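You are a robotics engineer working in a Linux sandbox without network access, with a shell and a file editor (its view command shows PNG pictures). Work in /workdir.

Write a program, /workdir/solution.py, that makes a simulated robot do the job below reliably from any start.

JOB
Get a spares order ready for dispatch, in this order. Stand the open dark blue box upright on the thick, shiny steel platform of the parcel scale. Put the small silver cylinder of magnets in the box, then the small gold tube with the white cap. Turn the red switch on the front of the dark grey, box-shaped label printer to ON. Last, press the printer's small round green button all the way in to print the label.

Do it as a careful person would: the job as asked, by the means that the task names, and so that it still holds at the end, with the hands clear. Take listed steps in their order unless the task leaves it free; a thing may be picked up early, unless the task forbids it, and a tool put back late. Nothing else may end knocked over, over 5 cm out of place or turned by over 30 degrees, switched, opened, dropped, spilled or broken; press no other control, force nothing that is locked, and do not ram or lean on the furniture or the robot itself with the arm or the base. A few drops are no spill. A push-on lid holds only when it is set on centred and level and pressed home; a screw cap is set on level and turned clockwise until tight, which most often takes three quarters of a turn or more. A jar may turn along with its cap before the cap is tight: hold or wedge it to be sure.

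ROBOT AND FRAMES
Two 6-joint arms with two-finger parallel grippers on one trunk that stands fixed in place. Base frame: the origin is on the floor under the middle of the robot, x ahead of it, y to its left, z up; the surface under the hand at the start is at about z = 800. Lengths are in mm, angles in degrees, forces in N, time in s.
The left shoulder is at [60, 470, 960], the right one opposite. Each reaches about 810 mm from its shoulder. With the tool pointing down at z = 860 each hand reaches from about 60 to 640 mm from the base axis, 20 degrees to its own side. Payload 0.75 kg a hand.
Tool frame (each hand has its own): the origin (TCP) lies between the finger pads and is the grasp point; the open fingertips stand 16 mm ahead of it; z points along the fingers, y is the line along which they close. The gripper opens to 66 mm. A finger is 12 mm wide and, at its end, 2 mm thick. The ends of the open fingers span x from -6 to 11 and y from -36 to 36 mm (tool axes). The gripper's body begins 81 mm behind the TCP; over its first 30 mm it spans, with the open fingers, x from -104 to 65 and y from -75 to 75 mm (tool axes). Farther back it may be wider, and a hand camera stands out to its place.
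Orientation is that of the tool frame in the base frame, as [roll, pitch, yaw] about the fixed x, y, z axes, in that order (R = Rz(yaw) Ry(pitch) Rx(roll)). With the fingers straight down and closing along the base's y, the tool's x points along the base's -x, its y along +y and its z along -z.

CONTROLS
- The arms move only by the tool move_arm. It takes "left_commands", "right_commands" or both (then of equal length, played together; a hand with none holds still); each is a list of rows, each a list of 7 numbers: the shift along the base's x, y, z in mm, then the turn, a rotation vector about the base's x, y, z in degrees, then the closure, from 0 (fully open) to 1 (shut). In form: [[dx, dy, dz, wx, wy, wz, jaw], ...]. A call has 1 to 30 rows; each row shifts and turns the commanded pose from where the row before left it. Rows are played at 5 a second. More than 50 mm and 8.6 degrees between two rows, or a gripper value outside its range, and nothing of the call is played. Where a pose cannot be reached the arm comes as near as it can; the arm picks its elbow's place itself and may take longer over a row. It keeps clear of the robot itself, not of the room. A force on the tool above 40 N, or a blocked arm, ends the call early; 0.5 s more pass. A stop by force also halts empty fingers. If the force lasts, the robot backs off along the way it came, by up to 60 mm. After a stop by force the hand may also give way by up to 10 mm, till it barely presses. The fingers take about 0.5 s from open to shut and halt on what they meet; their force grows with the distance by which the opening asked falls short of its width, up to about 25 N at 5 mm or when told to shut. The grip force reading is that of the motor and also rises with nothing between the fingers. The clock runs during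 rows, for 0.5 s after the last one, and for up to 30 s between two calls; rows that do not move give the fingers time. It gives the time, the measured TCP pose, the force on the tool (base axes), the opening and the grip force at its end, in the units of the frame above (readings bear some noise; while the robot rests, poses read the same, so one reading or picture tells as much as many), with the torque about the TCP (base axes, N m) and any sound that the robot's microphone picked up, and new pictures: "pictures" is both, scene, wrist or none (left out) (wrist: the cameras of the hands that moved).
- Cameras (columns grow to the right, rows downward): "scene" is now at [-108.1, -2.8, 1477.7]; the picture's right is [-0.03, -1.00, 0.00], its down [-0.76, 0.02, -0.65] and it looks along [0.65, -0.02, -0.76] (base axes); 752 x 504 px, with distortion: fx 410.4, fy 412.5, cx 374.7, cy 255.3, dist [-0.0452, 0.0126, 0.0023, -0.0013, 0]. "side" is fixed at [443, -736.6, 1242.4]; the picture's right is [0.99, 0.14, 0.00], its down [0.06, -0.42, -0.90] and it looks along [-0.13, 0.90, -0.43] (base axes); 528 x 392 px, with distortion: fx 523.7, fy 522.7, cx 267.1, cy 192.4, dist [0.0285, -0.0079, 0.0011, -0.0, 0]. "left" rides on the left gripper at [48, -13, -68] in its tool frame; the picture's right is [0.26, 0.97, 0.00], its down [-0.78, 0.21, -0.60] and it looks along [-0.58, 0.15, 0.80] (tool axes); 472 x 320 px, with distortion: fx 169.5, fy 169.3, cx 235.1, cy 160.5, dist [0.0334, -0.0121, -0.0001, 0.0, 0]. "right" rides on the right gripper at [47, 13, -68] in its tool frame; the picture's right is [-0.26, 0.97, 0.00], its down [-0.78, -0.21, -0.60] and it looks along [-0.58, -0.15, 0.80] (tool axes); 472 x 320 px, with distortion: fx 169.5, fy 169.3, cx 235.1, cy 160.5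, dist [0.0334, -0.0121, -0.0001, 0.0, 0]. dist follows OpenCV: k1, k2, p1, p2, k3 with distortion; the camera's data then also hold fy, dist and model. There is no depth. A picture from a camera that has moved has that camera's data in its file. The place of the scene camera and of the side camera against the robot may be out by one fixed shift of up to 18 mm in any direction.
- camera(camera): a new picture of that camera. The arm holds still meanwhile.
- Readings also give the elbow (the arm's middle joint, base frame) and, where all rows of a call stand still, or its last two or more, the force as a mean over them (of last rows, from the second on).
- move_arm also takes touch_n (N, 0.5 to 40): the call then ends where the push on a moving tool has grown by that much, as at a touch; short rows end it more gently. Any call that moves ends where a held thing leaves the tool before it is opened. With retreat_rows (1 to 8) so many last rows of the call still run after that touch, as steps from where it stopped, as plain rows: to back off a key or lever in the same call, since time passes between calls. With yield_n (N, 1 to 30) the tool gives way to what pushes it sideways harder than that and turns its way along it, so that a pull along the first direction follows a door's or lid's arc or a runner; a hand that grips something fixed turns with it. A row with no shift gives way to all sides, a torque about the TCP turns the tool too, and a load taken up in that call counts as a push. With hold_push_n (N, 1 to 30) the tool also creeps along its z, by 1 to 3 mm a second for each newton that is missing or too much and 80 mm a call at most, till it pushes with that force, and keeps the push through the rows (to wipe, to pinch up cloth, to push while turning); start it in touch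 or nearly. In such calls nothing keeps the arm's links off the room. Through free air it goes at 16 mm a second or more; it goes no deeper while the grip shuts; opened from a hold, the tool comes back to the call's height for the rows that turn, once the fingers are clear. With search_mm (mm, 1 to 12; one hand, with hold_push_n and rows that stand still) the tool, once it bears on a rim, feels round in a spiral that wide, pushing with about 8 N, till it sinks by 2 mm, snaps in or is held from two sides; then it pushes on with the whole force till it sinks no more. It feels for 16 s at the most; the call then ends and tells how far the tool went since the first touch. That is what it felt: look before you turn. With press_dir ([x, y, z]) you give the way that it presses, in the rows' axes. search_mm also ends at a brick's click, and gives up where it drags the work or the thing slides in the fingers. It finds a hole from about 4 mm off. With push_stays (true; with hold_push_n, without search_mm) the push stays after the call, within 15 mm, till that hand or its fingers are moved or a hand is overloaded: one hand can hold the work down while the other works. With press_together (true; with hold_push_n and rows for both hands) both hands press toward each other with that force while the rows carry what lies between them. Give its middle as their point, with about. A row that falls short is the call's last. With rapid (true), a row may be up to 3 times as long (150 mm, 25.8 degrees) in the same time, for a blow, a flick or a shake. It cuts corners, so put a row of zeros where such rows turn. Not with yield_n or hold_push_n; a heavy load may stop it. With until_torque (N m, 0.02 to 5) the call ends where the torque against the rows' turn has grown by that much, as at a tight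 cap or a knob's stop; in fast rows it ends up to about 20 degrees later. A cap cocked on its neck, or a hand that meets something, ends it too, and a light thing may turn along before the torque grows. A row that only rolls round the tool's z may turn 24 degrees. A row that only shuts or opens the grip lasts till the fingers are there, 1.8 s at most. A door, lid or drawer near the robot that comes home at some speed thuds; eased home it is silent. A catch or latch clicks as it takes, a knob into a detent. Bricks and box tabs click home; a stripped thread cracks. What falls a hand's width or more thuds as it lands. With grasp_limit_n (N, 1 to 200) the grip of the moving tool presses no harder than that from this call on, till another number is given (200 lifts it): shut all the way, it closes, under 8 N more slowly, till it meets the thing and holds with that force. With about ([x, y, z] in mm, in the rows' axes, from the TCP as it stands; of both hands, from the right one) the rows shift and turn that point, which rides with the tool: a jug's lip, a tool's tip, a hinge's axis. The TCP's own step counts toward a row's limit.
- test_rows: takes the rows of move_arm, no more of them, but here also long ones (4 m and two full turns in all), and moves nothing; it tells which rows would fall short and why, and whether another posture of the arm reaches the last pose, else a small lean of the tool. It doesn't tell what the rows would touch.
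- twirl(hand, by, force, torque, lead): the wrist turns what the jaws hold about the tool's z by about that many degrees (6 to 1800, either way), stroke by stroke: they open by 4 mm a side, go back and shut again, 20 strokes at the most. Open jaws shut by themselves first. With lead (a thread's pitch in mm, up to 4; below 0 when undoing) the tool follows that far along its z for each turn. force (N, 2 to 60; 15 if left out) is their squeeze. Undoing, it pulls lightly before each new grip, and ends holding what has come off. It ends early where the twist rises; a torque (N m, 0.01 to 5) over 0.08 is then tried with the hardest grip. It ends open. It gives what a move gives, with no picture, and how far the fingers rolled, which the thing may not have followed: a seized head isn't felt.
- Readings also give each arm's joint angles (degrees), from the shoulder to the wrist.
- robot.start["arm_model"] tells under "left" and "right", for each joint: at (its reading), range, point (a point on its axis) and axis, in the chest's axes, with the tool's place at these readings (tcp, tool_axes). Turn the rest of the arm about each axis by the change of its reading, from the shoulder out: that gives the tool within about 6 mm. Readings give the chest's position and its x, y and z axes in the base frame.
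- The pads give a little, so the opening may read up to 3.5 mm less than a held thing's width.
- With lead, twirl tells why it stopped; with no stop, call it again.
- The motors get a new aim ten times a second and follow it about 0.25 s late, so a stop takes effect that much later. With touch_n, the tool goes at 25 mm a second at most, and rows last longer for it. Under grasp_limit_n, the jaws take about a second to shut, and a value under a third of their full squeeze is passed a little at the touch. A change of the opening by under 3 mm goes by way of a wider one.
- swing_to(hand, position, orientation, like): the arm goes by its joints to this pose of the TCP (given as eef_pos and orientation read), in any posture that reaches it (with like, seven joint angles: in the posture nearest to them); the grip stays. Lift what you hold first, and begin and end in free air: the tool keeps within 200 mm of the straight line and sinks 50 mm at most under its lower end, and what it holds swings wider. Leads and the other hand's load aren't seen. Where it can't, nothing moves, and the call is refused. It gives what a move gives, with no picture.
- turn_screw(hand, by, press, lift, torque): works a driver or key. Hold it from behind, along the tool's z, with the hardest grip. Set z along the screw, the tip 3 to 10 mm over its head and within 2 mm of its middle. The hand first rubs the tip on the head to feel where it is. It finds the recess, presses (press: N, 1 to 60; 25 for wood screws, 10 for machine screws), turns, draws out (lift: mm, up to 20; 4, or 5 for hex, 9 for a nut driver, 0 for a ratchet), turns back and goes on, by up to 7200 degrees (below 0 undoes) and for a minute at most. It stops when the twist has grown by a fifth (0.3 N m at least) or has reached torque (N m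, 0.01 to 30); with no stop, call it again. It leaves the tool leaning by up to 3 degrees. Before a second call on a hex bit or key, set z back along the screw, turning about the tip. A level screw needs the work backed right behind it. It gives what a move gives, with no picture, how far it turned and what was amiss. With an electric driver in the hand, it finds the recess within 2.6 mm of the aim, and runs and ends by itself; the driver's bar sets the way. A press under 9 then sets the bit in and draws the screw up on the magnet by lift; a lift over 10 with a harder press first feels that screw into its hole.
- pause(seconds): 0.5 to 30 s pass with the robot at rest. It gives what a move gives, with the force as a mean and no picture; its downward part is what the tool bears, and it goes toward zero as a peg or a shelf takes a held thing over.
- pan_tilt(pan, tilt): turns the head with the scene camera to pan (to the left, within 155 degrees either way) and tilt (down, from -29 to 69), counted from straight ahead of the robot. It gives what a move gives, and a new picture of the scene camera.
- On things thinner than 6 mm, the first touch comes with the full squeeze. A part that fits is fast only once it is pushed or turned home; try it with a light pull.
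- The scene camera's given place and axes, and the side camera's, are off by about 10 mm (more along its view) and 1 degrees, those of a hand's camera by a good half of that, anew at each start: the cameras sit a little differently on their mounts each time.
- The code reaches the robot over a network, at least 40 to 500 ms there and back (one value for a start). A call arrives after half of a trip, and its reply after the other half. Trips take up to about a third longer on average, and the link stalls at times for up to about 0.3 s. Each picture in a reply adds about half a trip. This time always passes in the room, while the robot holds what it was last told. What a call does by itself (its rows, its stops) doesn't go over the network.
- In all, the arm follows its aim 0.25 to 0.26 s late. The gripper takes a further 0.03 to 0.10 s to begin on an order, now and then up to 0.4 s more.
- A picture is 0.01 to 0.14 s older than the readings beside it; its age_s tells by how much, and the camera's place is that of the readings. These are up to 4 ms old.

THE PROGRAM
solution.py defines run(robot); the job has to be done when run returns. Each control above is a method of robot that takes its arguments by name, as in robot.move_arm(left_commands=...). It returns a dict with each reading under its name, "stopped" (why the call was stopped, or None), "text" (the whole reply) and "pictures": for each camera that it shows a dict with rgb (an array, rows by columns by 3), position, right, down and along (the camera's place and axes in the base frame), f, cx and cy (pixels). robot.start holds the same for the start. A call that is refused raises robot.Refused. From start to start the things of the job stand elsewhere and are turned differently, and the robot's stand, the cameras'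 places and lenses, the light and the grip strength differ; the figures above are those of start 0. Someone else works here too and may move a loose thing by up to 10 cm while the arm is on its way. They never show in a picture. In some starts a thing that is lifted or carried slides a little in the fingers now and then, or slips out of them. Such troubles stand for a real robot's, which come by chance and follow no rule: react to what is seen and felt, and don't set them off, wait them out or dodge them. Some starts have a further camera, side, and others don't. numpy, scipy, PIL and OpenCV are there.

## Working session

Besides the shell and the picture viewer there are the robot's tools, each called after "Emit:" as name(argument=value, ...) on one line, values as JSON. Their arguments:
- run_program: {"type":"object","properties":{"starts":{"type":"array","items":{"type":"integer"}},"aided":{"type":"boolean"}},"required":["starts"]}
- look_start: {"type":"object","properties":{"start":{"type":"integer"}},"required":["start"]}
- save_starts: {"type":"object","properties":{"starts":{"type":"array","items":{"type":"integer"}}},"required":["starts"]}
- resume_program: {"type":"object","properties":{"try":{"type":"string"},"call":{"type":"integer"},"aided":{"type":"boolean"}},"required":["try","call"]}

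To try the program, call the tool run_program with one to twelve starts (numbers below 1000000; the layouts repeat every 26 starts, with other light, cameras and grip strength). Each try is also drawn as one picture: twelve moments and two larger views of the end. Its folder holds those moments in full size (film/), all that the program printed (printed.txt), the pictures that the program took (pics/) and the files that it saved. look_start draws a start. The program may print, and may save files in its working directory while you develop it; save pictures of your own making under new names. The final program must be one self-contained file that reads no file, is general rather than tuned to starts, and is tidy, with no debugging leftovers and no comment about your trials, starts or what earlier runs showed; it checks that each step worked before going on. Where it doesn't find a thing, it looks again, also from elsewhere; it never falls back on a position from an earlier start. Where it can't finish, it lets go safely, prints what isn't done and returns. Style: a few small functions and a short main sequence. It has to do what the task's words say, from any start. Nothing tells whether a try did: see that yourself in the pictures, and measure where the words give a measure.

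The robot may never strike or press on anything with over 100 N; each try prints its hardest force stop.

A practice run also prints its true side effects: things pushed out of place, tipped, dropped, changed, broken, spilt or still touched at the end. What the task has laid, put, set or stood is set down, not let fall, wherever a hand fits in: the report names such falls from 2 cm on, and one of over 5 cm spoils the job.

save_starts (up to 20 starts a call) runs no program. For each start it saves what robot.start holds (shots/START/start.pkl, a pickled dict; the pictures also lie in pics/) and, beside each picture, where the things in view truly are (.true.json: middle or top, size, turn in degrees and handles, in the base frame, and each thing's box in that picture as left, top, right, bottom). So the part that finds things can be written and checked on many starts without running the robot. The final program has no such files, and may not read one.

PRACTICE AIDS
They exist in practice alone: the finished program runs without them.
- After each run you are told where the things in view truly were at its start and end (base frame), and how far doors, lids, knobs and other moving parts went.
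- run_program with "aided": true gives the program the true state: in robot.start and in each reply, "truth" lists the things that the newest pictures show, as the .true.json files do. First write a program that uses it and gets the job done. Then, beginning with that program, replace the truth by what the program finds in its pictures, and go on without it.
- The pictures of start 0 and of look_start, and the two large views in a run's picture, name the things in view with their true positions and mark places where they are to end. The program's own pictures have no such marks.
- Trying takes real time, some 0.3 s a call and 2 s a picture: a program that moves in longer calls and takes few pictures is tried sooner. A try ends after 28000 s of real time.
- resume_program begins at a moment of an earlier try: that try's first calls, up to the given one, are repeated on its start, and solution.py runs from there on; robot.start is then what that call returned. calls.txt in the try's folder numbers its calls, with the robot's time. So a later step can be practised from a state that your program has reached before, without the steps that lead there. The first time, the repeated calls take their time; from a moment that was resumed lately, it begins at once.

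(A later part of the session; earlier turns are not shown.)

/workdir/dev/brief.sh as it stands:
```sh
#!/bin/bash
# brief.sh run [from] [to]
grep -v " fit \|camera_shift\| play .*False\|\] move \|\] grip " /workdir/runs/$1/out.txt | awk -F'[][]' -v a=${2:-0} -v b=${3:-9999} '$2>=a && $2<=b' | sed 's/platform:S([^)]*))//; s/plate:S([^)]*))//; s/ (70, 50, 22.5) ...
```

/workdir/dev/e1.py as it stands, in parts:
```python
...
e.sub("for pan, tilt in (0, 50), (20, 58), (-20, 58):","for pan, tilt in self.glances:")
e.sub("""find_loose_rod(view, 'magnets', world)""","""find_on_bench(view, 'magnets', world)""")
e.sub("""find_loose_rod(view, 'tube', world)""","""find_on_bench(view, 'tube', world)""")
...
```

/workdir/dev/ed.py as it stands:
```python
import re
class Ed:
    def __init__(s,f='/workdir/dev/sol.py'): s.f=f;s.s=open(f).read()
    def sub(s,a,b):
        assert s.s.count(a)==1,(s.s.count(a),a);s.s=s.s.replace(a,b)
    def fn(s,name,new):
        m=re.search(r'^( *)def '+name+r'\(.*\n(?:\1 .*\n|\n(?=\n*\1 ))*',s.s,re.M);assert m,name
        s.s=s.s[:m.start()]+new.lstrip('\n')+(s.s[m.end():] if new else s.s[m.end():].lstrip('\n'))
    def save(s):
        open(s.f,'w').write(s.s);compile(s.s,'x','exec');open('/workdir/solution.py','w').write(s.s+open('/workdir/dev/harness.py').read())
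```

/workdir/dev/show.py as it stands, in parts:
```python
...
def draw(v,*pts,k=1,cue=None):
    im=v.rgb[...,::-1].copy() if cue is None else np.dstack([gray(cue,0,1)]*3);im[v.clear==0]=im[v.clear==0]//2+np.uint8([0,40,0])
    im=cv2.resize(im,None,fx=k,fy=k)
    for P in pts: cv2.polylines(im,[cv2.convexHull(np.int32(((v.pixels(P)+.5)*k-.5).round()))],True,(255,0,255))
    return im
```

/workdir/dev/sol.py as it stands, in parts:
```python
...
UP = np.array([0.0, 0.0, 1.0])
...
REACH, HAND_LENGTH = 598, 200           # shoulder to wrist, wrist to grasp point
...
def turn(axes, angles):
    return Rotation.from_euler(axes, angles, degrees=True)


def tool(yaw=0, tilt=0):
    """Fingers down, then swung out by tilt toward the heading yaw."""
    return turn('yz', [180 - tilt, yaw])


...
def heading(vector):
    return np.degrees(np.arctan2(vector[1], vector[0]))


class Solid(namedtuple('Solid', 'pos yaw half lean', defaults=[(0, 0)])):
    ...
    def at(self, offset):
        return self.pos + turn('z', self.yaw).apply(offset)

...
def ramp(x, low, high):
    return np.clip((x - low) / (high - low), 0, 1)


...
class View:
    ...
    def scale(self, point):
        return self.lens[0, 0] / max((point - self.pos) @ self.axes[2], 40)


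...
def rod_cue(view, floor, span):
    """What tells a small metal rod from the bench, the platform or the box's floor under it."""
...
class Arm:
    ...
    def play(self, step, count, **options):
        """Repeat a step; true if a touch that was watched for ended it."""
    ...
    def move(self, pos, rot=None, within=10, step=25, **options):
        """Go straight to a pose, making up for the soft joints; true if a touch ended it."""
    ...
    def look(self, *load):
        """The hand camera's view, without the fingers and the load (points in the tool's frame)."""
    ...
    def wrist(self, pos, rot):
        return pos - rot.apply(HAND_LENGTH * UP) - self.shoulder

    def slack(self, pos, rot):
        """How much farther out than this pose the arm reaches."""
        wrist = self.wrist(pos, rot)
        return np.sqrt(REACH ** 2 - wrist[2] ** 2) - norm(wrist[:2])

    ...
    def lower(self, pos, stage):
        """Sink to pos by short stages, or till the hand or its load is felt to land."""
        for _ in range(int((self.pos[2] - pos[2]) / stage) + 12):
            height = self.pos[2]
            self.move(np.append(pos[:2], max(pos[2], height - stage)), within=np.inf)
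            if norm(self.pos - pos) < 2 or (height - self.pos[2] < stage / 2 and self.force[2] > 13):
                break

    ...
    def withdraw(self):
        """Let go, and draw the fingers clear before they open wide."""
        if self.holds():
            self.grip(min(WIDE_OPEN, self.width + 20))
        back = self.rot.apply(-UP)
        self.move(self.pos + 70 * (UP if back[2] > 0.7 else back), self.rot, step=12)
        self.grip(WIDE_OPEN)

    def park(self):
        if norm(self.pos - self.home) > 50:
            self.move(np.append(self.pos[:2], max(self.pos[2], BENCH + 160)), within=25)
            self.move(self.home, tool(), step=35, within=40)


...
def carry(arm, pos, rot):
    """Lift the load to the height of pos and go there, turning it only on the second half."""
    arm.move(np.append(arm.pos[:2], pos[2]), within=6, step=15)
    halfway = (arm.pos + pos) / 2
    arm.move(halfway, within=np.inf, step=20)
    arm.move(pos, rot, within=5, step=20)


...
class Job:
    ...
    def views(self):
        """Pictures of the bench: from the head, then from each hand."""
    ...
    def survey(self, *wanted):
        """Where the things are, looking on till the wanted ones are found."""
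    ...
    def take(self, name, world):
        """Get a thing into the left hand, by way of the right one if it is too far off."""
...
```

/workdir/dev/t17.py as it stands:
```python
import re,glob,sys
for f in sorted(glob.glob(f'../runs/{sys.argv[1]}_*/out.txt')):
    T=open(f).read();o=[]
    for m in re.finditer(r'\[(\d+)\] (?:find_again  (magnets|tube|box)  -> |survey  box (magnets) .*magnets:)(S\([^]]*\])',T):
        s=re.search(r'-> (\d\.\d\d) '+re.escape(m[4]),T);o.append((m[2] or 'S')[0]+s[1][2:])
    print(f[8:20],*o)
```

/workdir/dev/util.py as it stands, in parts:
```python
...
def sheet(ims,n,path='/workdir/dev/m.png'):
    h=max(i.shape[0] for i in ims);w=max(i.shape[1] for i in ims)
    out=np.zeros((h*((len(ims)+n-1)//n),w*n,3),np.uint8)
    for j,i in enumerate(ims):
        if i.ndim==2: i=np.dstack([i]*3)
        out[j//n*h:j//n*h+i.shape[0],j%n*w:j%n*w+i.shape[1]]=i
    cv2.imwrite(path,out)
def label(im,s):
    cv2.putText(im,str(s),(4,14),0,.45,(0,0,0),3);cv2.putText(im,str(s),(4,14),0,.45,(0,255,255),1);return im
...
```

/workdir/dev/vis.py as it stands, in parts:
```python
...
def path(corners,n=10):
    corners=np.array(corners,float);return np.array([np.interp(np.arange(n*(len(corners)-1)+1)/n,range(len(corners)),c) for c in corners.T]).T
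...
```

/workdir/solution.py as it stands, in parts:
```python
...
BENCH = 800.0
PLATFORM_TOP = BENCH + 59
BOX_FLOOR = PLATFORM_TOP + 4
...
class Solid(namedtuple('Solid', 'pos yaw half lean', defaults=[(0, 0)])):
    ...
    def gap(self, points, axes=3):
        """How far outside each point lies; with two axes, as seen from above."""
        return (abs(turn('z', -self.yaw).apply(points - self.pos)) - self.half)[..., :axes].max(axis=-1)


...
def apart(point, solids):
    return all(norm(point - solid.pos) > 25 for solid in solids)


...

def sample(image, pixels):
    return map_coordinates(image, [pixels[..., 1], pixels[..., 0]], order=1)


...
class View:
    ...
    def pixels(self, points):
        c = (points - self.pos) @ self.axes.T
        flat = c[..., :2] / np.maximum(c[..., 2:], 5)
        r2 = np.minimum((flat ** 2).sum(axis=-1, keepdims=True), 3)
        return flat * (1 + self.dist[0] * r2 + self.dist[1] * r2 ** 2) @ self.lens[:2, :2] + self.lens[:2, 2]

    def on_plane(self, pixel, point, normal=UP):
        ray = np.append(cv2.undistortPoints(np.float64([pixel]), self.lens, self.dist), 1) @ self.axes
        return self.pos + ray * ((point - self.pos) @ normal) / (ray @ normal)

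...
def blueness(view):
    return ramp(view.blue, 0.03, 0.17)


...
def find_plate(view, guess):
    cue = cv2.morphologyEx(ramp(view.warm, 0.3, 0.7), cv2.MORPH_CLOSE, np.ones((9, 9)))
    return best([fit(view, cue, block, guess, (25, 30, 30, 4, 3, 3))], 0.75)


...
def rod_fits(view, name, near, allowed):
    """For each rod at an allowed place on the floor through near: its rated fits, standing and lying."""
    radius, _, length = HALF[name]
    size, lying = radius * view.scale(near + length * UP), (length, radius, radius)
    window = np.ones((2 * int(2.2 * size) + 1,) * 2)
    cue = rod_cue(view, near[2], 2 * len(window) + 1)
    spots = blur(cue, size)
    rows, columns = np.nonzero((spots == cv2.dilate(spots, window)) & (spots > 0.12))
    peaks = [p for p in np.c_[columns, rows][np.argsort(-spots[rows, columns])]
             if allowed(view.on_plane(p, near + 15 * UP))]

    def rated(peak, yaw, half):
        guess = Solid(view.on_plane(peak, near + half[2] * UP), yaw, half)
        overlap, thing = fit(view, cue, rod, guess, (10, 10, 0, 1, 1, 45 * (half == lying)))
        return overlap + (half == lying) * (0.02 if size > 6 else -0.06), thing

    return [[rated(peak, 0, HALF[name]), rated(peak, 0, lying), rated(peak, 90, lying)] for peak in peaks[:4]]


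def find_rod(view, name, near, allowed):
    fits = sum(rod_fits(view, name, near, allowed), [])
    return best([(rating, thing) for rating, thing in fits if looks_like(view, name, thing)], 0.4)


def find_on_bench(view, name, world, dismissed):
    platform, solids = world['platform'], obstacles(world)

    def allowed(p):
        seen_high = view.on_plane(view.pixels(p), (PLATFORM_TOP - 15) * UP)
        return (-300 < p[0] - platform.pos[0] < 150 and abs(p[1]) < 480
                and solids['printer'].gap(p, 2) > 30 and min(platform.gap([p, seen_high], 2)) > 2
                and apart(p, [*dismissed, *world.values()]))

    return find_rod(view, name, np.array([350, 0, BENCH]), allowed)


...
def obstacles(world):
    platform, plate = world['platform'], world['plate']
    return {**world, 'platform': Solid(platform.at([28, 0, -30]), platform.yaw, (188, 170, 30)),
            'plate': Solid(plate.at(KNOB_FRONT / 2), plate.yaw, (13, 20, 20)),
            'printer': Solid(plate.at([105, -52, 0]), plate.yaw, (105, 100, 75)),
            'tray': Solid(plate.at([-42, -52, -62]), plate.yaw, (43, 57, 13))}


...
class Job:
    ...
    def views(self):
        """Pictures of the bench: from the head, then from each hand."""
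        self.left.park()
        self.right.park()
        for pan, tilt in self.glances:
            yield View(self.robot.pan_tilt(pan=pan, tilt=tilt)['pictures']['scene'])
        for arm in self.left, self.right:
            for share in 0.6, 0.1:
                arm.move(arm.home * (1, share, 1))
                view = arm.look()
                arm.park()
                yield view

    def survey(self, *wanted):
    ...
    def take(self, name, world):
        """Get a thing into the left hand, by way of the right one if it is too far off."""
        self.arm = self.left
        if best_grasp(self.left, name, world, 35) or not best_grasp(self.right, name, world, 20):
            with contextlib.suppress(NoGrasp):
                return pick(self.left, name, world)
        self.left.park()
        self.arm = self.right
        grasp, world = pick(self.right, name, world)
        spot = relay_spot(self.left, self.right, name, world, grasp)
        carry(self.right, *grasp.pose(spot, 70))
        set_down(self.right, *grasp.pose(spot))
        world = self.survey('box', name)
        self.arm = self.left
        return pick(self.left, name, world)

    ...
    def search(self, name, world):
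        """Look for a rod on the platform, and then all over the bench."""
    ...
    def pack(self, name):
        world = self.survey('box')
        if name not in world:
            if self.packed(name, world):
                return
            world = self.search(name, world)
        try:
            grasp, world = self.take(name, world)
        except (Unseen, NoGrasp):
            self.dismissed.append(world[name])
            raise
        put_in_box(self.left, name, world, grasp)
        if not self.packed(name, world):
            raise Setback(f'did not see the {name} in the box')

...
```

```bash
cd /workdir/dev; ./brief.sh 015_start0 0 45; python t17.py 015;  python - <<'E'
from show import *
from sol import *
V=views('015_start0');ims=[]
for n in [n for n in V if n>7 and V[n].cam=='left'][:6]:
    v=V[n];size=9*v.scale(np.array([520,300,879]));span=2*(2*int(2.2*size)+1)+1
    ims+=[label(draw(v),n),draw(v,cue=rod_cue(v,859,span))]
sheet(ims,4)
E
```

```text
[3] survey box -> { box:S([514.1 247. 881.1] -90) tube:S([352.5 79. 825. ] 0 (8, 8, 25))} 
[4] survey box -> { box:S([514.8 247.3 881.2] 89) tube:S([352.8 78.9 825. ] 0 (8, 8, 25))} 
[6] find_again box -> S([524.3 256.1 879.3] 90) 
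[6] seen_in_box magnets S([524.3 256.1 879.3] 90) -> False 
[8] find_again box -> S([525.5 261.2 881. ] 90) 
[8] find_on_platform magnets [] -> S([677.6 229. 868. ] 35 (20, 9, 9)) 
[8] best_grasp left magnets 35 -> None 
[8] best_grasp right magnets 20 -> None 
[8] best_grasp left magnets -> None 
[10] best_grasp right magnets -> None 
[11] survey box -> { box:S([512.8 250.1 881. ] -90) tube:S([351.8 82.1 825. ] 0 (8, 8, 25))} 
[13] find_again box -> S([524.8 255.9 879.4] -90) 
[13] seen_in_box magnets S([524.8 255.9 879.4] -90) -> False 
[15] find_again box -> S([525.7 260.6 880.8] -90) 
[15] find_on_platform magnets [Solid(pos=array([677.6, 229. , 868. ]), yaw=np.float64(35.01786383186691), half=(20, 9, 9), lean=(np.float64(-0.09633317542576371), np.float64(-1.701025316760687)))] -> 
[15] best_grasp left magnets 35 -> G([0. 0. 8.] 180 0) 
[15] best_grasp left magnets -> G([0. 0. 8.] 180 0) 
[17] find_again magnets -> S([523.5 364.7 868. ] 93 (20, 9, 9)) 
[17] best_grasp left magnets -> G([0. 0. 8.] 180 0) 
[19] find_again magnets -> S([593.5 353.6 868. ] 149 (20, 9, 9)) 
[25] survey box -> { box:S([518.9 245.4 881. ] -91) tube:S([356.5 77.1 825. ] 0 (8, 8, 25))} 
[27] find_again box -> S([524.3 255.8 879. ] -90) 
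[27] seen_in_box magnets S([524.3 255.8 879. ] -90) -> False 
[29] find_again box -> S([525.2 261.1 880.7] -90) 
[29] find_on_platform magnets [Solid(pos=array([677.6, 229. , 868. ]), yaw=np.float64(35.01786383186691), half=(20, 9, 9), lean=(np.float64(-0.09633317542576371), np.float64(-1.701025316760687)))] -> 
[29] best_grasp left magnets 35 -> G([0. 0. 7.] 0 0) 
[29] best_grasp left magnets -> G([0. 0. 7.] 0 0) 
[31] find_again magnets -> S([611.7 430. 868. ] 3 (20, 9, 9)) 
[31] best_grasp left magnets -> G([0. 0. 8.] 0 0) 
[33] find_again magnets -> S([632.4 428.3 868. ] 4 (20, 9, 9)) 
[33] best_grasp left magnets -> G([0. 0. 8.] 0 8) 
[37] find_again magnets -> S([632.4 425.5 868. ] 3 (20, 9, 9)) 
015_start0/o b92 b91 b91 b91 m59 m60 b92 b92 m65 m68 m65 b91 b91 m61 m65 b90 b91 m57 b92 b92 m70 b91 b91 m51
```

View /workdir/dev/m.png

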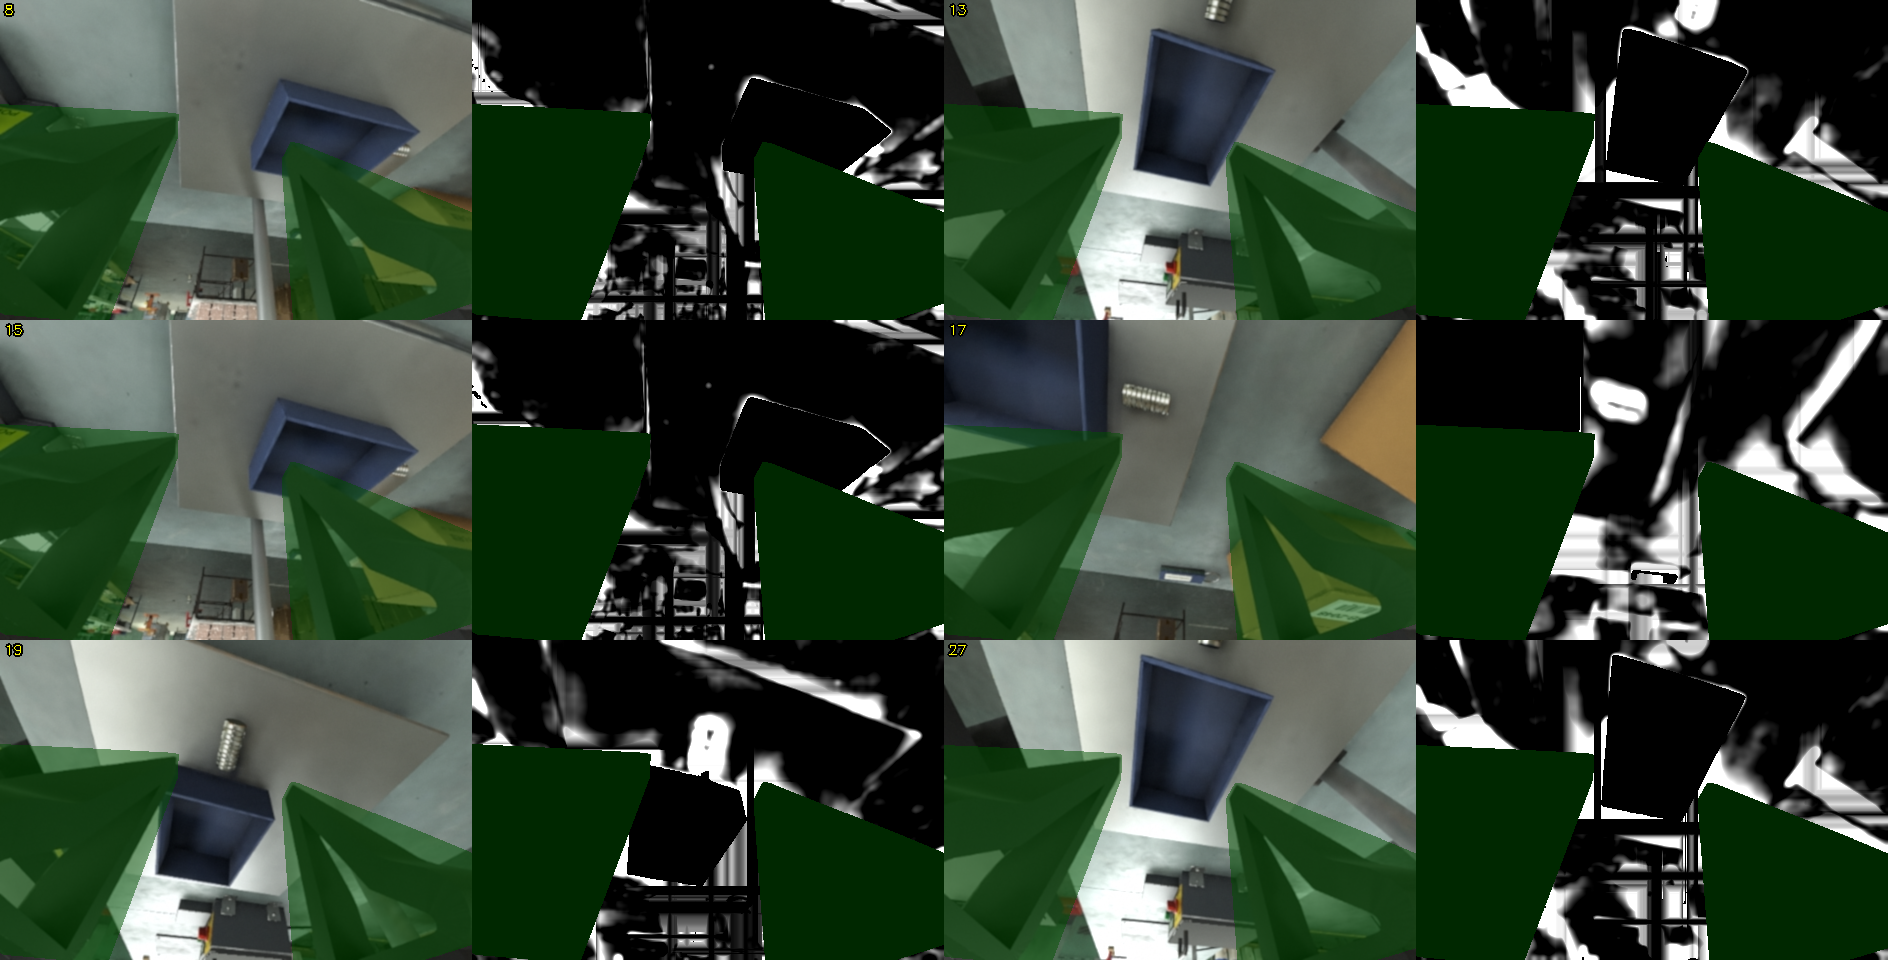

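```bash
cd /workdir/dev; cat sol.py harness.py > ../solution.py; cat >> ../solution.py <<'E'
def _run(robot):
    j=Job(robot);w=j.survey('box','tube');g,w=j.take('tube',w);a=j.left
    p=w['platform'].at([-60,-120,0]);carry(a,p+100*UP,tool(0,0));a.move(p+50*UP,tool(0,35),within=3);a.withdraw()
    w=j.survey('box')
    for off,yaw in ((-40,-110,130),0),((-100,0,130),0),((-40,110,130),0),((-40,-110,90),-60),((-40,-110,70),0):
        a.move(w['platform'].at(off),tool(yaw));a.look()
    a.park()
E
```

```text
(no output)
```

Emit:
resume_program(try="runs/013_start0", call=183)

```text
start 0: the program ran to its end; ended at 287 s after 46 calls; force stops 0; side effects: none; picture: runs/016_start0/film.png
truly, at the start (base frame, mm): box base middle [410.0, -60.0, 822.0], turned 131.0 degrees; parcel scale platform top [550.0, 250.0, 859.0], turned -90.0 degrees; magnet stack middle [332.0, -179.0, 820.0], turned 172.0 degrees; eyelet refill tube middle [362.0, 86.0, 825.0], turned -142.0 degrees; label printer power switch middle [587.0, -168.0, 875.0], turned to 0.0 degrees (shut 0.0, open 90.0); label printer print button middle [590.0, -290.0, 860.0], slid to -0.0 (shut 0.0, open 5.0); parcel scale pan middle [550.0, 250.0, 854.0], slid to 1.2 (shut -2.0, open 10.0); parcel scale middle [578.0, 250.0, 1000.0], turned -90.0 degrees; parcel scale tare button middle [705.0, 150.0, 1159.0], slid to -0.0 (shut 0.0, open 5.0)
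truly, at the end (base frame, mm): box base middle [469.0, 219.0, 883.0], turned 88.0 degrees; parcel scale platform top [550.0, 250.0, 859.0], turned -90.0 degrees; magnet stack middle [520.0, 362.0, 869.0], turned -178.0 degrees; eyelet refill tube middle [468.0, 131.0, 868.0], turned -87.0 degrees; label printer power switch middle [587.0, -168.0, 875.0], turned to 0.0 degrees (shut 0.0, open 90.0); label printer print button middle [590.0, -290.0, 860.0], slid to -0.0 (shut 0.0, open 5.0); parcel scale pan middle [550.0, 250.0, 854.0], slid to 1.4 (shut -2.0, open 10.0); sample carton middle [430.0, 720.0, 875.0], turned -88.0 degrees; parcel scale middle [577.0, 250.0, 1000.0], turned -90.0 degrees; dispatch bench labels drawer middle [441.0, 400.0, 681.0], slid to 0.0 (shut 0.0, open 328.0); parcel scale power switch middle [701.0, 340.0, 1149.0], turned to 0.0 degrees (shut 0.0, open 90.0)
truly, parts that move: label printer power switch turns from 0 (shut) to 90 (open) degrees: 0 at the start, 0 to 0 on the way, 0 at the end; label printer print button slides from 0 (shut) to 5 (open) mm: -0 at the start, -0 to -0 on the way, -0 at the end; parcel scale pan slides from -2 (shut) to 10 (open) mm: 1.2 at the start, 1.2 to 1.7 on the way, 1.4 at the end; parcel scale tare button slides from 0 (shut) to 5 (open) mm: -0 at the start, -0 to -0 on the way, -0 at the end; dispatch bench labels drawer slides from 0 (shut) to 328 (open) mm: 0 at the start, 0 to 0 on the way, 0 at the end; parcel scale power switch turns from 0 (shut) to 90 (open) degrees: -0 at the start, -0 to -0 on the way, 0 at the end; label printer lid turns from 0 (shut) to 100 (open) degrees: -0 at the start, -0 to -0 on the way, -0 at the end
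```

```bash
cd /workdir/dev; cat > t18.py <<'E'
from show import *
from sol import *
import os
if not os.path.exists('pv.pkl'):
    A=views('016_start0');B=views('015_start0')
    pickle.dump([A[n] for n in sorted(A)[-6:]]+[B[17],B[19]],open('pv.pkl','wb'))
def morph(im,op,d): return cv2.morphologyEx(im,op,cv2.getStructuringElement(cv2.MORPH_ELLIPSE,(int(d)|1,)*2))
ims=[]
for v in pickle.load(open('pv.pkl','rb')):
    size=9*v.scale(np.array([520,250,879]))
    g=np.log(v.light)
    glints=morph(ramp(morph(g,cv2.MORPH_TOPHAT,3*size),.12,.3)*(v.blue<.03)*v.clear,cv2.MORPH_CLOSE,size)
    cue=morph(np.maximum(glints,ramp(v.warm,.22,.35)),cv2.MORPH_OPEN,size)
    a,b=draw(v),draw(v,cue=cue)
    if v.cam=='scene': a,b=(cv2.resize(x[130:290,220:456],None,fx=2,fy=2) for x in (a,b))
    ims+=[a[:250],b[:250]]
sheet(ims,4)
E
python t18.py
```

```text
(no output)
```

View /workdir/dev/m.png

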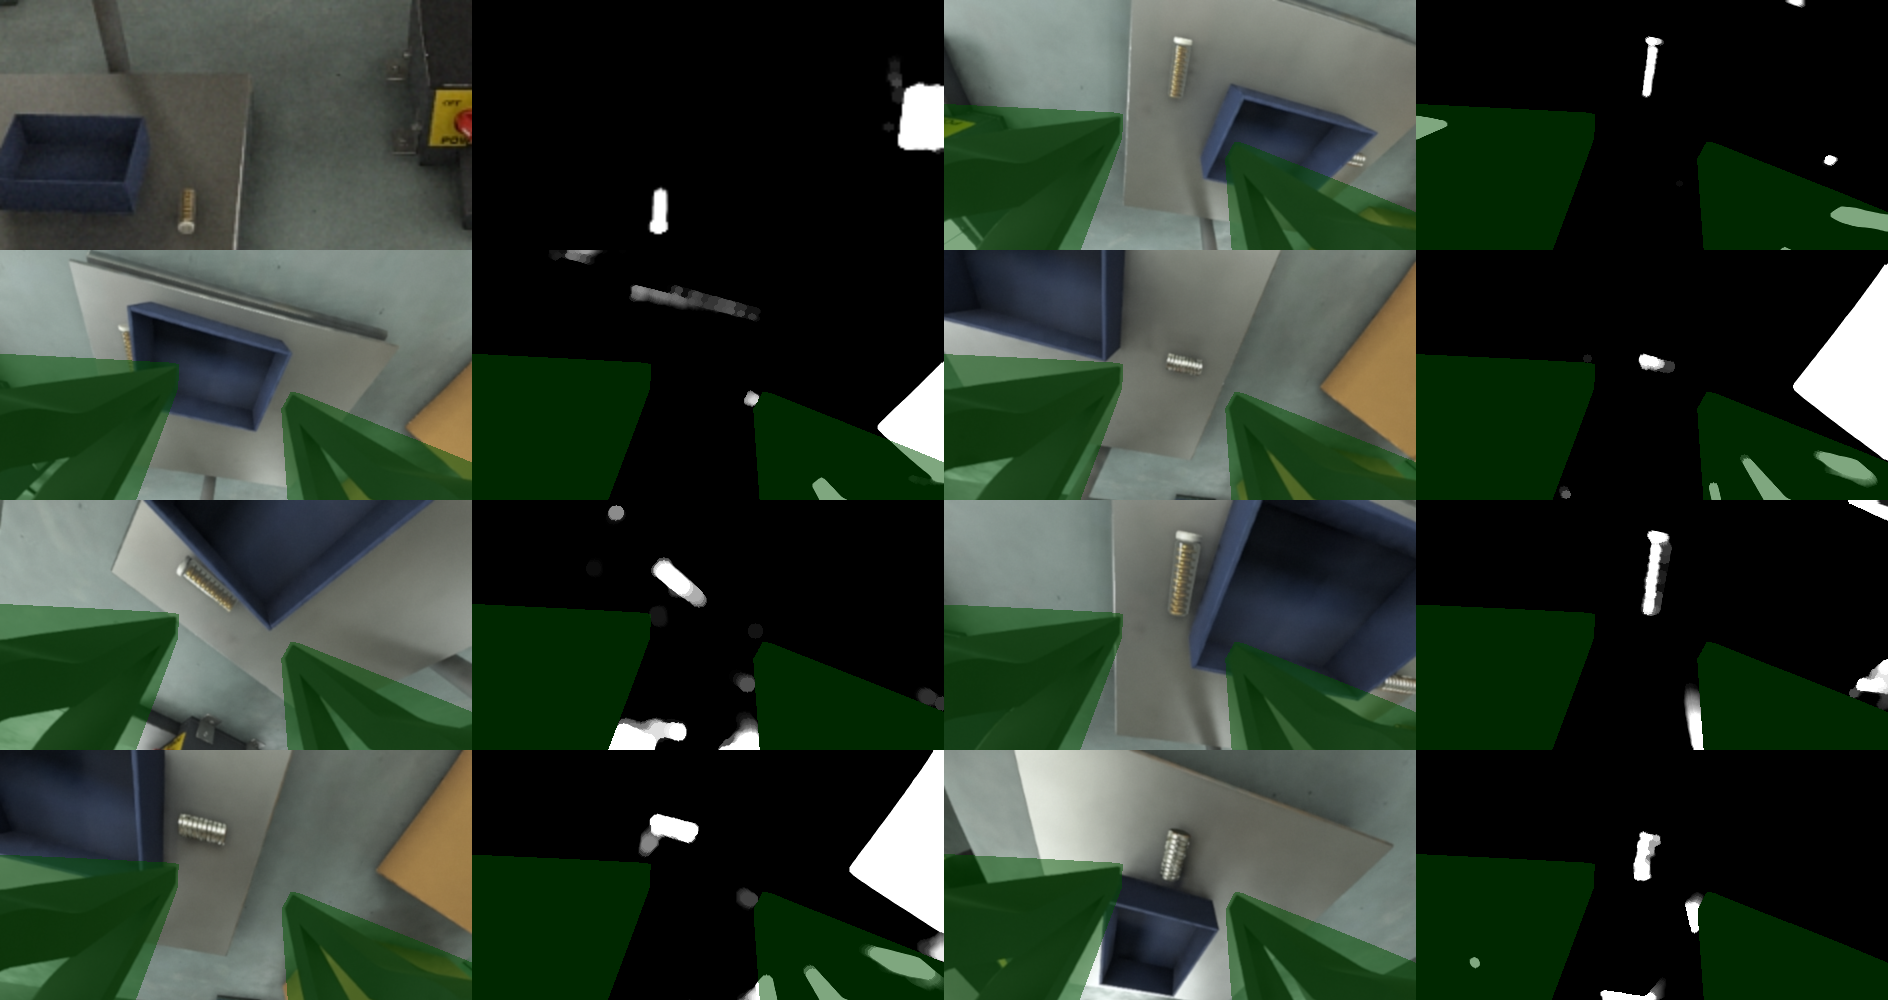

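```bash
cd /workdir/dev; cat > e5.py <<'E'
from ed import *
e=Ed()
e.sub('''def sample(image''','''def morph(image, operation, *size):
    """With one size the kernel is a disc, with two a bar."""
    kernel = np.ones(size) if size[1:] else cv2.getStructuringElement(cv2.MORPH_ELLIPSE, (int(size[0]) | 1,) * 2)
    return cv2.morphologyEx(image, operation, kernel)


def sample(image''')
e.sub("cv2.morphologyEx(ramp(view.warm, 0.3, 0.7), cv2.MORPH_CLOSE, np.ones((9, 9)))","morph(ramp(view.warm, 0.3, 0.7), cv2.MORPH_CLOSE, 9, 9)")
e.fn('rod_cue','''
def rod_cue(view, floor, size):
    """What tells a metal rod (size: its radius in pixels) from the bench, platform or box under it."""
    span = 4 * int(2.2 * size) + 3
    if floor < PLATFORM_TOP - 20:
        cue = np.maximum(ramp(view.warm, 0.025, 0.1), ramp(view.light, 245, 258))
    elif floor < BOX_FLOOR - 2:
        beside_box = view.clear * (morph(blueness(view), cv2.MORPH_CLOSE, span, span) < 0.5)
        glints = ramp(morph(np.log(view.light), cv2.MORPH_TOPHAT, 3 * size), 0.12, 0.3)
        metal = np.maximum(glints, ramp(view.warm, 0.22, 0.35)) * beside_box
        cue = morph(morph(metal, cv2.MORPH_CLOSE, size), cv2.MORPH_OPEN, size)
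    else:
        cue = morph(ramp(view.blue, 0.14, 0.04), cv2.MORPH_TOPHAT, span, span)
    return np.minimum(*(morph(cue * view.clear, cv2.MORPH_TOPHAT, *bar) for bar in ((1, span), (span, 1))))
''')
e.sub("""    window = np.ones((2 * int(2.2 * size) + 1,) * 2)
    cue = rod_cue(view, near[2], 2 * len(window) + 1)
""","""    cue = rod_cue(view, near[2], size)
""")
e.sub("cv2.dilate(spots, window)","morph(spots, cv2.MORPH_DILATE, 5 * size)")
e.fn('find_on_platform','')
e.fn('find_on_bench','''
def find_loose_rod(view, name, world, dismissed):
    platform, printer = world['platform'], obstacles(world)['printer']
    others = [*dismissed, *(world[k] for k in ('box', 'magnets') if k in world)]

    def on_bench(p):
        seen_high = view.on_plane(view.pixels(p), (PLATFORM_TOP - 15) * UP)
        return (-300 < p[0] - platform.pos[0] < 150 and abs(p[1]) < 480 and apart(p, others)
                and printer.gap(p, 2) > 30 and min(platform.gap([p, seen_high], 2)) > 2)

    def on_platform(p):
        return platform.gap(p, 2) < -5 and apart(p, others)

    return (find_rod(view, name, np.array([350, 0, BENCH]), on_bench)
            or find_rod(view, name, np.append(platform.pos[:2], PLATFORM_TOP), on_platform))
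''')
e.s=e.s.replace('find_on_bench(','find_loose_rod(')
e.fn('search','')
e.sub("world = self.search(name, world)","world = self.survey('box', name)")
e.sub("""        for arm in self.left, self.right:
            for share in 0.6, 0.1:
                arm.move(arm.home * (1, share, 1))
                view = arm.look()
                arm.park()
                yield view
""","""        for arm, x, y in (self.left, 490, 150), (self.left, 490, 370), (self.right, 420, -200):
            arm.move(np.array([x, y, BENCH + 220]))
            view = arm.look()
            arm.park()
            yield view
""")
e.save()
E
python e5.py; echo "Job.switch_on = Job.print_label = Job.stand_back = lambda s: None" >> ../solution.py; tail -2 ../runs/016_start0/calls.txt
```

```text
228 284.1 s move_arm
229 286.8 s move_arm
```

```bash
cd /workdir/dev; cat > e6.py <<'E'
from ed import *
e=Ed()
e.sub("""    return (find_rod(view, name, np.array([350, 0, BENCH]), on_bench)
            or find_rod(view, name, np.append(platform.pos[:2], PLATFORM_TOP), on_platform))""","""    middle = view.lens[:2, 2]
    return (find_rod(view, name, view.on_plane(middle, BENCH * UP), on_bench)
            or find_rod(view, name, view.on_plane(middle, PLATFORM_TOP * UP), on_platform))""")
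e.save()
E
python e6.py; echo "Job.switch_on = Job.print_label = Job.stand_back = lambda s: None" >> ../solution.py
```

```text
(no output)
```

Emit:
resume_program(try="runs/016_start0", call=229)

```text
start 0: the program ran to its end; ended at 411 s after 110 calls; force stops 0; side effects: none; picture: runs/017_start0/film.png
truly, at the start (base frame, mm): box base middle [410.0, -60.0, 822.0], turned 131.0 degrees; parcel scale platform top [550.0, 250.0, 859.0], turned -90.0 degrees; magnet stack middle [332.0, -179.0, 820.0], turned 172.0 degrees; eyelet refill tube middle [362.0, 86.0, 825.0], turned -142.0 degrees; label printer power switch middle [587.0, -168.0, 875.0], turned to 0.0 degrees (shut 0.0, open 90.0); label printer print button middle [590.0, -290.0, 860.0], slid to -0.0 (shut 0.0, open 5.0); parcel scale pan middle [550.0, 250.0, 854.0], slid to 1.2 (shut -2.0, open 10.0); parcel scale middle [578.0, 250.0, 1000.0], turned -90.0 degrees; parcel scale tare button middle [705.0, 150.0, 1159.0], slid to -0.0 (shut 0.0, open 5.0)
truly, at the end (base frame, mm): box base middle [563.0, 249.0, 883.0], turned 89.0 degrees; parcel scale platform top [550.0, 250.0, 859.0], turned -90.0 degrees; magnet stack middle [569.0, 223.0, 872.0], turned -180.0 degrees; eyelet refill tube middle [568.0, 280.0, 871.0], turned -180.0 degrees; label printer power switch middle [587.0, -168.0, 875.0], turned to 0.0 degrees (shut 0.0, open 90.0); label printer print button middle [590.0, -290.0, 860.0], slid to -0.0 (shut 0.0, open 5.0); parcel scale middle [577.0, 250.0, 1000.0], turned -90.0 degrees; parcel scale pan middle [550.0, 250.0, 854.0], slid to 1.4 (shut -2.0, open 10.0); parcel scale power switch middle [701.0, 340.0, 1149.0], turned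 to -0.0 degrees (shut 0.0, open 90.0); parcel scale tare button middle [705.0, 150.0, 1159.0], slid to -0.0 (shut 0.0, open 5.0); dispatch bench labels drawer middle [441.0, 400.0, 681.0], slid to 0.0 (shut 0.0, open 328.0)
truly, parts that move: label printer power switch turns from 0 (shut) to 90 (open) degrees: 0 at the start, 0 to 0 on the way, 0 at the end; label printer print button slides from 0 (shut) to 5 (open) mm: -0 at the start, -0 to -0 on the way, -0 at the end; parcel scale pan slides from -2 (shut) to 10 (open) mm: 1.2 at the start, 1.2 to 3.2 on the way, 1.4 at the end; parcel scale tare button slides from 0 (shut) to 5 (open) mm: -0 at the start, -0 to -0 on the way, -0 at the end; dispatch bench labels drawer slides from 0 (shut) to 328 (open) mm: 0 at the start, 0 to 0 on the way, 0 at the end; parcel scale power switch turns from 0 (shut) to 90 (open) degrees: -0 at the start, -0 to -0 on the way, -0 at the end; label printer lid turns from 0 (shut) to 100 (open) degrees: -0 at the start, -0 to -0 on the way, -0 at the end
The order is packed and its label printed.
```

```bash
cd /workdir/dev; ./brief.sh 017_start0 | head -50; python t17.py 017
```

```text
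[3] survey box -> { box:S([577.8 235.3 881.1] -90) magnets:S([515.9 358.1 868. ] 70 (20, 9, 9)) tube:S([443.2 122.7 884. ] 0 (8, 8, 25))} 
[4] survey box -> { box:S([578. 235.2 881.1] -90) magnets:S([515.7 357.7 868. ] 70 (20, 9, 9)) tube:S([460.5 125.9 867. ] 2 (25, 8, 8))} 
[4] best_grasp left magnets 35 -> G([0. 0. 8.] 0 0) 
[4] best_grasp left magnets -> G([0. 0. 8.] 0 0) 
[6] find_again magnets -> S([521.2 370.8 868. ] 98 (20, 9, 9)) 
[6] best_grasp left magnets -> G([0. 0. 8.] 180 0) 
[8] find_again magnets -> S([522.8 358.6 868. ] 101 (20, 9, 9)) 
[8] best_grasp left magnets -> G([0. 0. 8.] 180 0) 
[11] find_again magnets -> S([523.2 358.8 868. ] 102 (20, 9, 9)) 
[23] find_again box -> S([588. 242.7 880.3] -89) 
[58] find_again box -> S([574.8 247.1 879.2] -89) 
[58] seen_in_box magnets S([574.8 247.1 879.2] -89) -> True 
[61] survey box -> { box:S([564.9 238.7 881. ] -89) tube:S([460. 125.9 867. ] 2 (25, 8, 8))} 
[61] best_grasp left tube 35 -> G([0. 0. 9.] 0 0) 
[61] best_grasp left tube -> G([0. 0. 9.] 0 0) 
[63] find_again tube -> S([475.1 136.8 867. ] 5 (25, 8, 8)) 
[63] best_grasp left tube -> G([0. 0. 9.] 0 0) 
[65] find_again tube -> S([474.8 136.1 867. ] 5 (25, 8, 8)) 
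[65] best_grasp left tube -> G([0. 0. 9.] 0 0) 
[68] find_again tube -> S([474.2 135.1 867. ] 5 (25, 8, 8)) 
[82] find_again box -> S([575.5 245.6 880.3] -89) 
[110] find_again box -> S([566.5 247.4 879.4] -89) 
[110] seen_in_box tube S([566.5 247.4 879.4] -89) -> True 
017_start0/o m70 m40 m65 b90 b90 t66 t63 t68 b87 b82
```

```bash
cd /workdir/dev; grep "\] move\|\] grip" ../runs/017_start0/out.txt | awk -F'[][]' '$2>=21 && $2<=57' | sed "s/{'within': inf} -> False//" | cut -c1-150; grep "\] move\|\] grip" ../runs/016_start0/out.txt | tail -9 | cut -c1-150
```

```text
[21] move left [555.2 312.6 966.8] {'within': inf, 'step': 20} -> False | [554.5 316.1 984.9] F[-21.1   7.5  -5.9] w16.6
[22] move left [585.3 266.3 966.1] R[180.    0.   90.2] {'within': 5, 'step': 20} -> False | [584.3 266.9 966.4] F[-27.2  11.2  -8. ] w16.6
[24] move left [588.4 212.7 966.1] R[180.    0.   90.8] {'within': 4} -> False | [564.9 223.4 963. ] F[-10.7   5.5  -3.7] w16.6
[25] move left [588.4 212.7 953. ]  | [567.2 222.6 956.7] F[-21.9  10.7  -4.6] w16.6
[26] move left [588.4 212.7 946.7]  | [571.7 220.7 948.8] F[ 5.9 -2.3  6.3] w16.6
[27] move left [588.4 212.7 938.8]  | [573.  219.7 938.8] F[-11.1   6.1  -0.5] w16.6
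[28] move left [588.4 212.7 928.8]  | [573.9 219.  926. ] F[-21.   10.3  -2.5] w16.6
[29] move left [588.4 212.7 916. ]  | [578.5 216.8 915.8] F[-25.7  11.6  -4.1] w16.6
[30] move left [588.4 212.7 905.8]  | [582.9 215.3 908.5] F[ 3.4 -2.8  4.8] w16.6
[31] move left [588.4 212.7 898.5]  | [583.3 215.7 899.2] F[ 3.8 -2.1  5.2] w16.6
[32] move left [588.4 212.7 896. ]  | [583.7 216.  892.5] F[-19.3   9.5  -2.2] w16.6
[33] move left [588.4 212.7 896. ]  | [583.9 215.9 894.8] F[-27.6  14.7  -4.5] w16.6
[34] move left [588.4 212.7 896. ]  | [583.7 215.3 896.1] F[-28.4  14.9  -4.7] w16.6
[35] move left [588.4 212.7 896. ]  | [583.8 214.9 896.7] F[-28.   13.5  -3.8] w16.6
[36] move left [588.4 212.7 896. ]  | [582.7 214.5 891.4] F[12.9 -6.5  3.9] w16.6
[37] move left [588.4 212.7 896. ]  | [583.8 214.  897.5] F[-13.7   6.5  -1.7] w16.6
[38] move left [588.4 212.7 896. ]  | [583.5 214.5 896.6] F[-3.   0.2  1.3] w16.6
[39] move left [588.4 212.7 896. ]  | [583.1 215.3 892.5] F[15.7 -7.4  3.2] w16.6
[40] move left [588.4 212.7 896. ]  | [583.2 215.6 889.7] F[21.  -9.8  3.3] w16.6
[41] move left [588.4 212.7 896. ]  | [583.4 215.8 892.3] F[ 7.7 -4.7 -2.6] w16.6
[42] move left [588.4 212.7 896. ]  | [583.3 215.5 892.5] F[ 1.9 -1.5 -4.4] w16.6
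[43] move left [588.4 212.7 888.5]  | [584.5 214.7 891.6] F[ 4.9 -3.1 -2. ] w16.6
[44] move left [588.4 212.7 887.6]  | [585.5 213.7 891. ] F[10.6 -5.3  0.1] w16.6
[45] move left [588.4 212.7 887. ]  | [586.7 213.2 895.4] F[-24.6  10.4  -4.5] w16.6
[46] move left [588.4 212.7 891.4]  | [585.6 214.1 895.6] F[-27.   13.5  -4.1] w16.6
[47] move left [588.4 212.7 891.6]  | [584.1 215.1 888.9] F[ 7.5 -2.9  2.5] w16.6
[48] move left [588.4 212.7 884.9]  | [584.4 215.  888. ] F[-26.   13.5  -2.7] w16.6
[49] move left [588.4 212.7 884. ]  | [586.5 214.  883.4] F[-27.2  13.5  -3.3] w16.6
[50] move left [588.4 212.7 879.4]  | [587.7 213.3 881.9] F[ 4.7 -1.3  3.8] w16.6
[51] move left [588.4 212.7 877.9]  | [587.9 213.1 878.9] F[ 4.4 -2.4  7.8] w16.6
[52] move left [588.4 212.7 874.9]  | [587.9 213.4 878.2] F[ 21.6 -10.4  14.2] w16.6
[53] grip left 36.60  -> None | [588.5 213.3 878.1] F[0.2 0.3 8.4] w36.1
[55] move left [588.5 213.3 948.1] R[179.5   0.1  90.8] {'step': 12} -> False | [572.8 220.3 947.1] F[ 2.3 -0.6 -6.8] w36.5
[56] grip left 66  -> None | [573.5 220.2 951.3] F[-3.9  2.3 -7.8] w65.5
[57] move left [585.3 266.3 991.1] R[180.    0.   90.2]  -> False | [576.1 268.4 988.6] F[ 1.  -1.5 -7. ] w65.5
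[30] move left [493.7 129.8 981.8] {'within': 25} -> False | [492.9 129.5 981.9] F[ 1.   0.3 -8.2] w65.5
[31] move left [ 280.  423. 1060.] R[180.   0. 180.] {'step': 35, 'within': 40} -> False | [ 285.2  420.6 1082.3] F[10.9 -2.5  6.1] w65.5
[33] move left [496.2 133.9 989. ] R[180.   0. 180.]  -> False | [492.7 138.2 986.8] F[-20.5  17.   -7.7] w65.5
[36] move left [437.2 244.4 989. ] R[180.   0. 180.]  -> False | [436.8 243.7 989. ] F[ 16.1 -10.9   3. ] w65.5
[39] move left [498.1 353.9 989. ] R[180.   0. 180.]  -> False | [499.2 355.5 990.4] F[-17.    5.5  -6.4] w65.5
[41] move left [496.2 133.9 949. ] R[180.   0. 120.]  -> False | [497.1 135.5 947.5] F[-20.7  16.5  -5.5] w65.5
[43] move left [496.2 133.9 929. ] R[180.   0. 180.]  -> False | [496.9 134.3 929.8] F[-16.7  14.4  -3.3] w65.5
[45] move left [496.3 133.8 960. ] {'within': 25} -> False | [494.6 131.4 955.2] F[-19.2  13.8  -6.5] w65.5
[46] move left [ 280.  423. 1060.] R[180.   0. 180.] {'step': 35, 'within': 40} -> False | [ 286.2  422.2 1067.2] F[10.3 -3.5  3.7] w65.5
```

```bash
cd /workdir/dev; cat > e7.py <<'E'
from ed import *
e=Ed()
e.fn('move','''
    def move(self, pos, rot=None, within=10, step=25):
        """Go straight to a pose, making up for the soft joints; the hand leans out if it is too far."""
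        self.aim = self.aim if rot is None else rot
        lean = [0, min(0, self.slack(pos, self.aim)) / HAND_LENGTH, 0]
        rot = Rotation.from_rotvec(turn('z', heading(self.wrist(pos, self.aim))).apply(lean)) * self.aim
        for _ in range(8):
            gap = np.r_[pos - self.pos, (rot * self.rot.inv()).as_rotvec(degrees=True)]
            count = int(max(norm(gap[:3]) / step, norm(gap[3:]) / 6)) + 1
            self.play(gap / count, count)
            if norm(pos - self.pos) < within:
                break
''')
e.sub("if norm(self.pos - pos) < 2 or","if norm(self.pos - pos) < stage / 3 or")
e.save()
E
python e7.py
```

```text
(no output)
```

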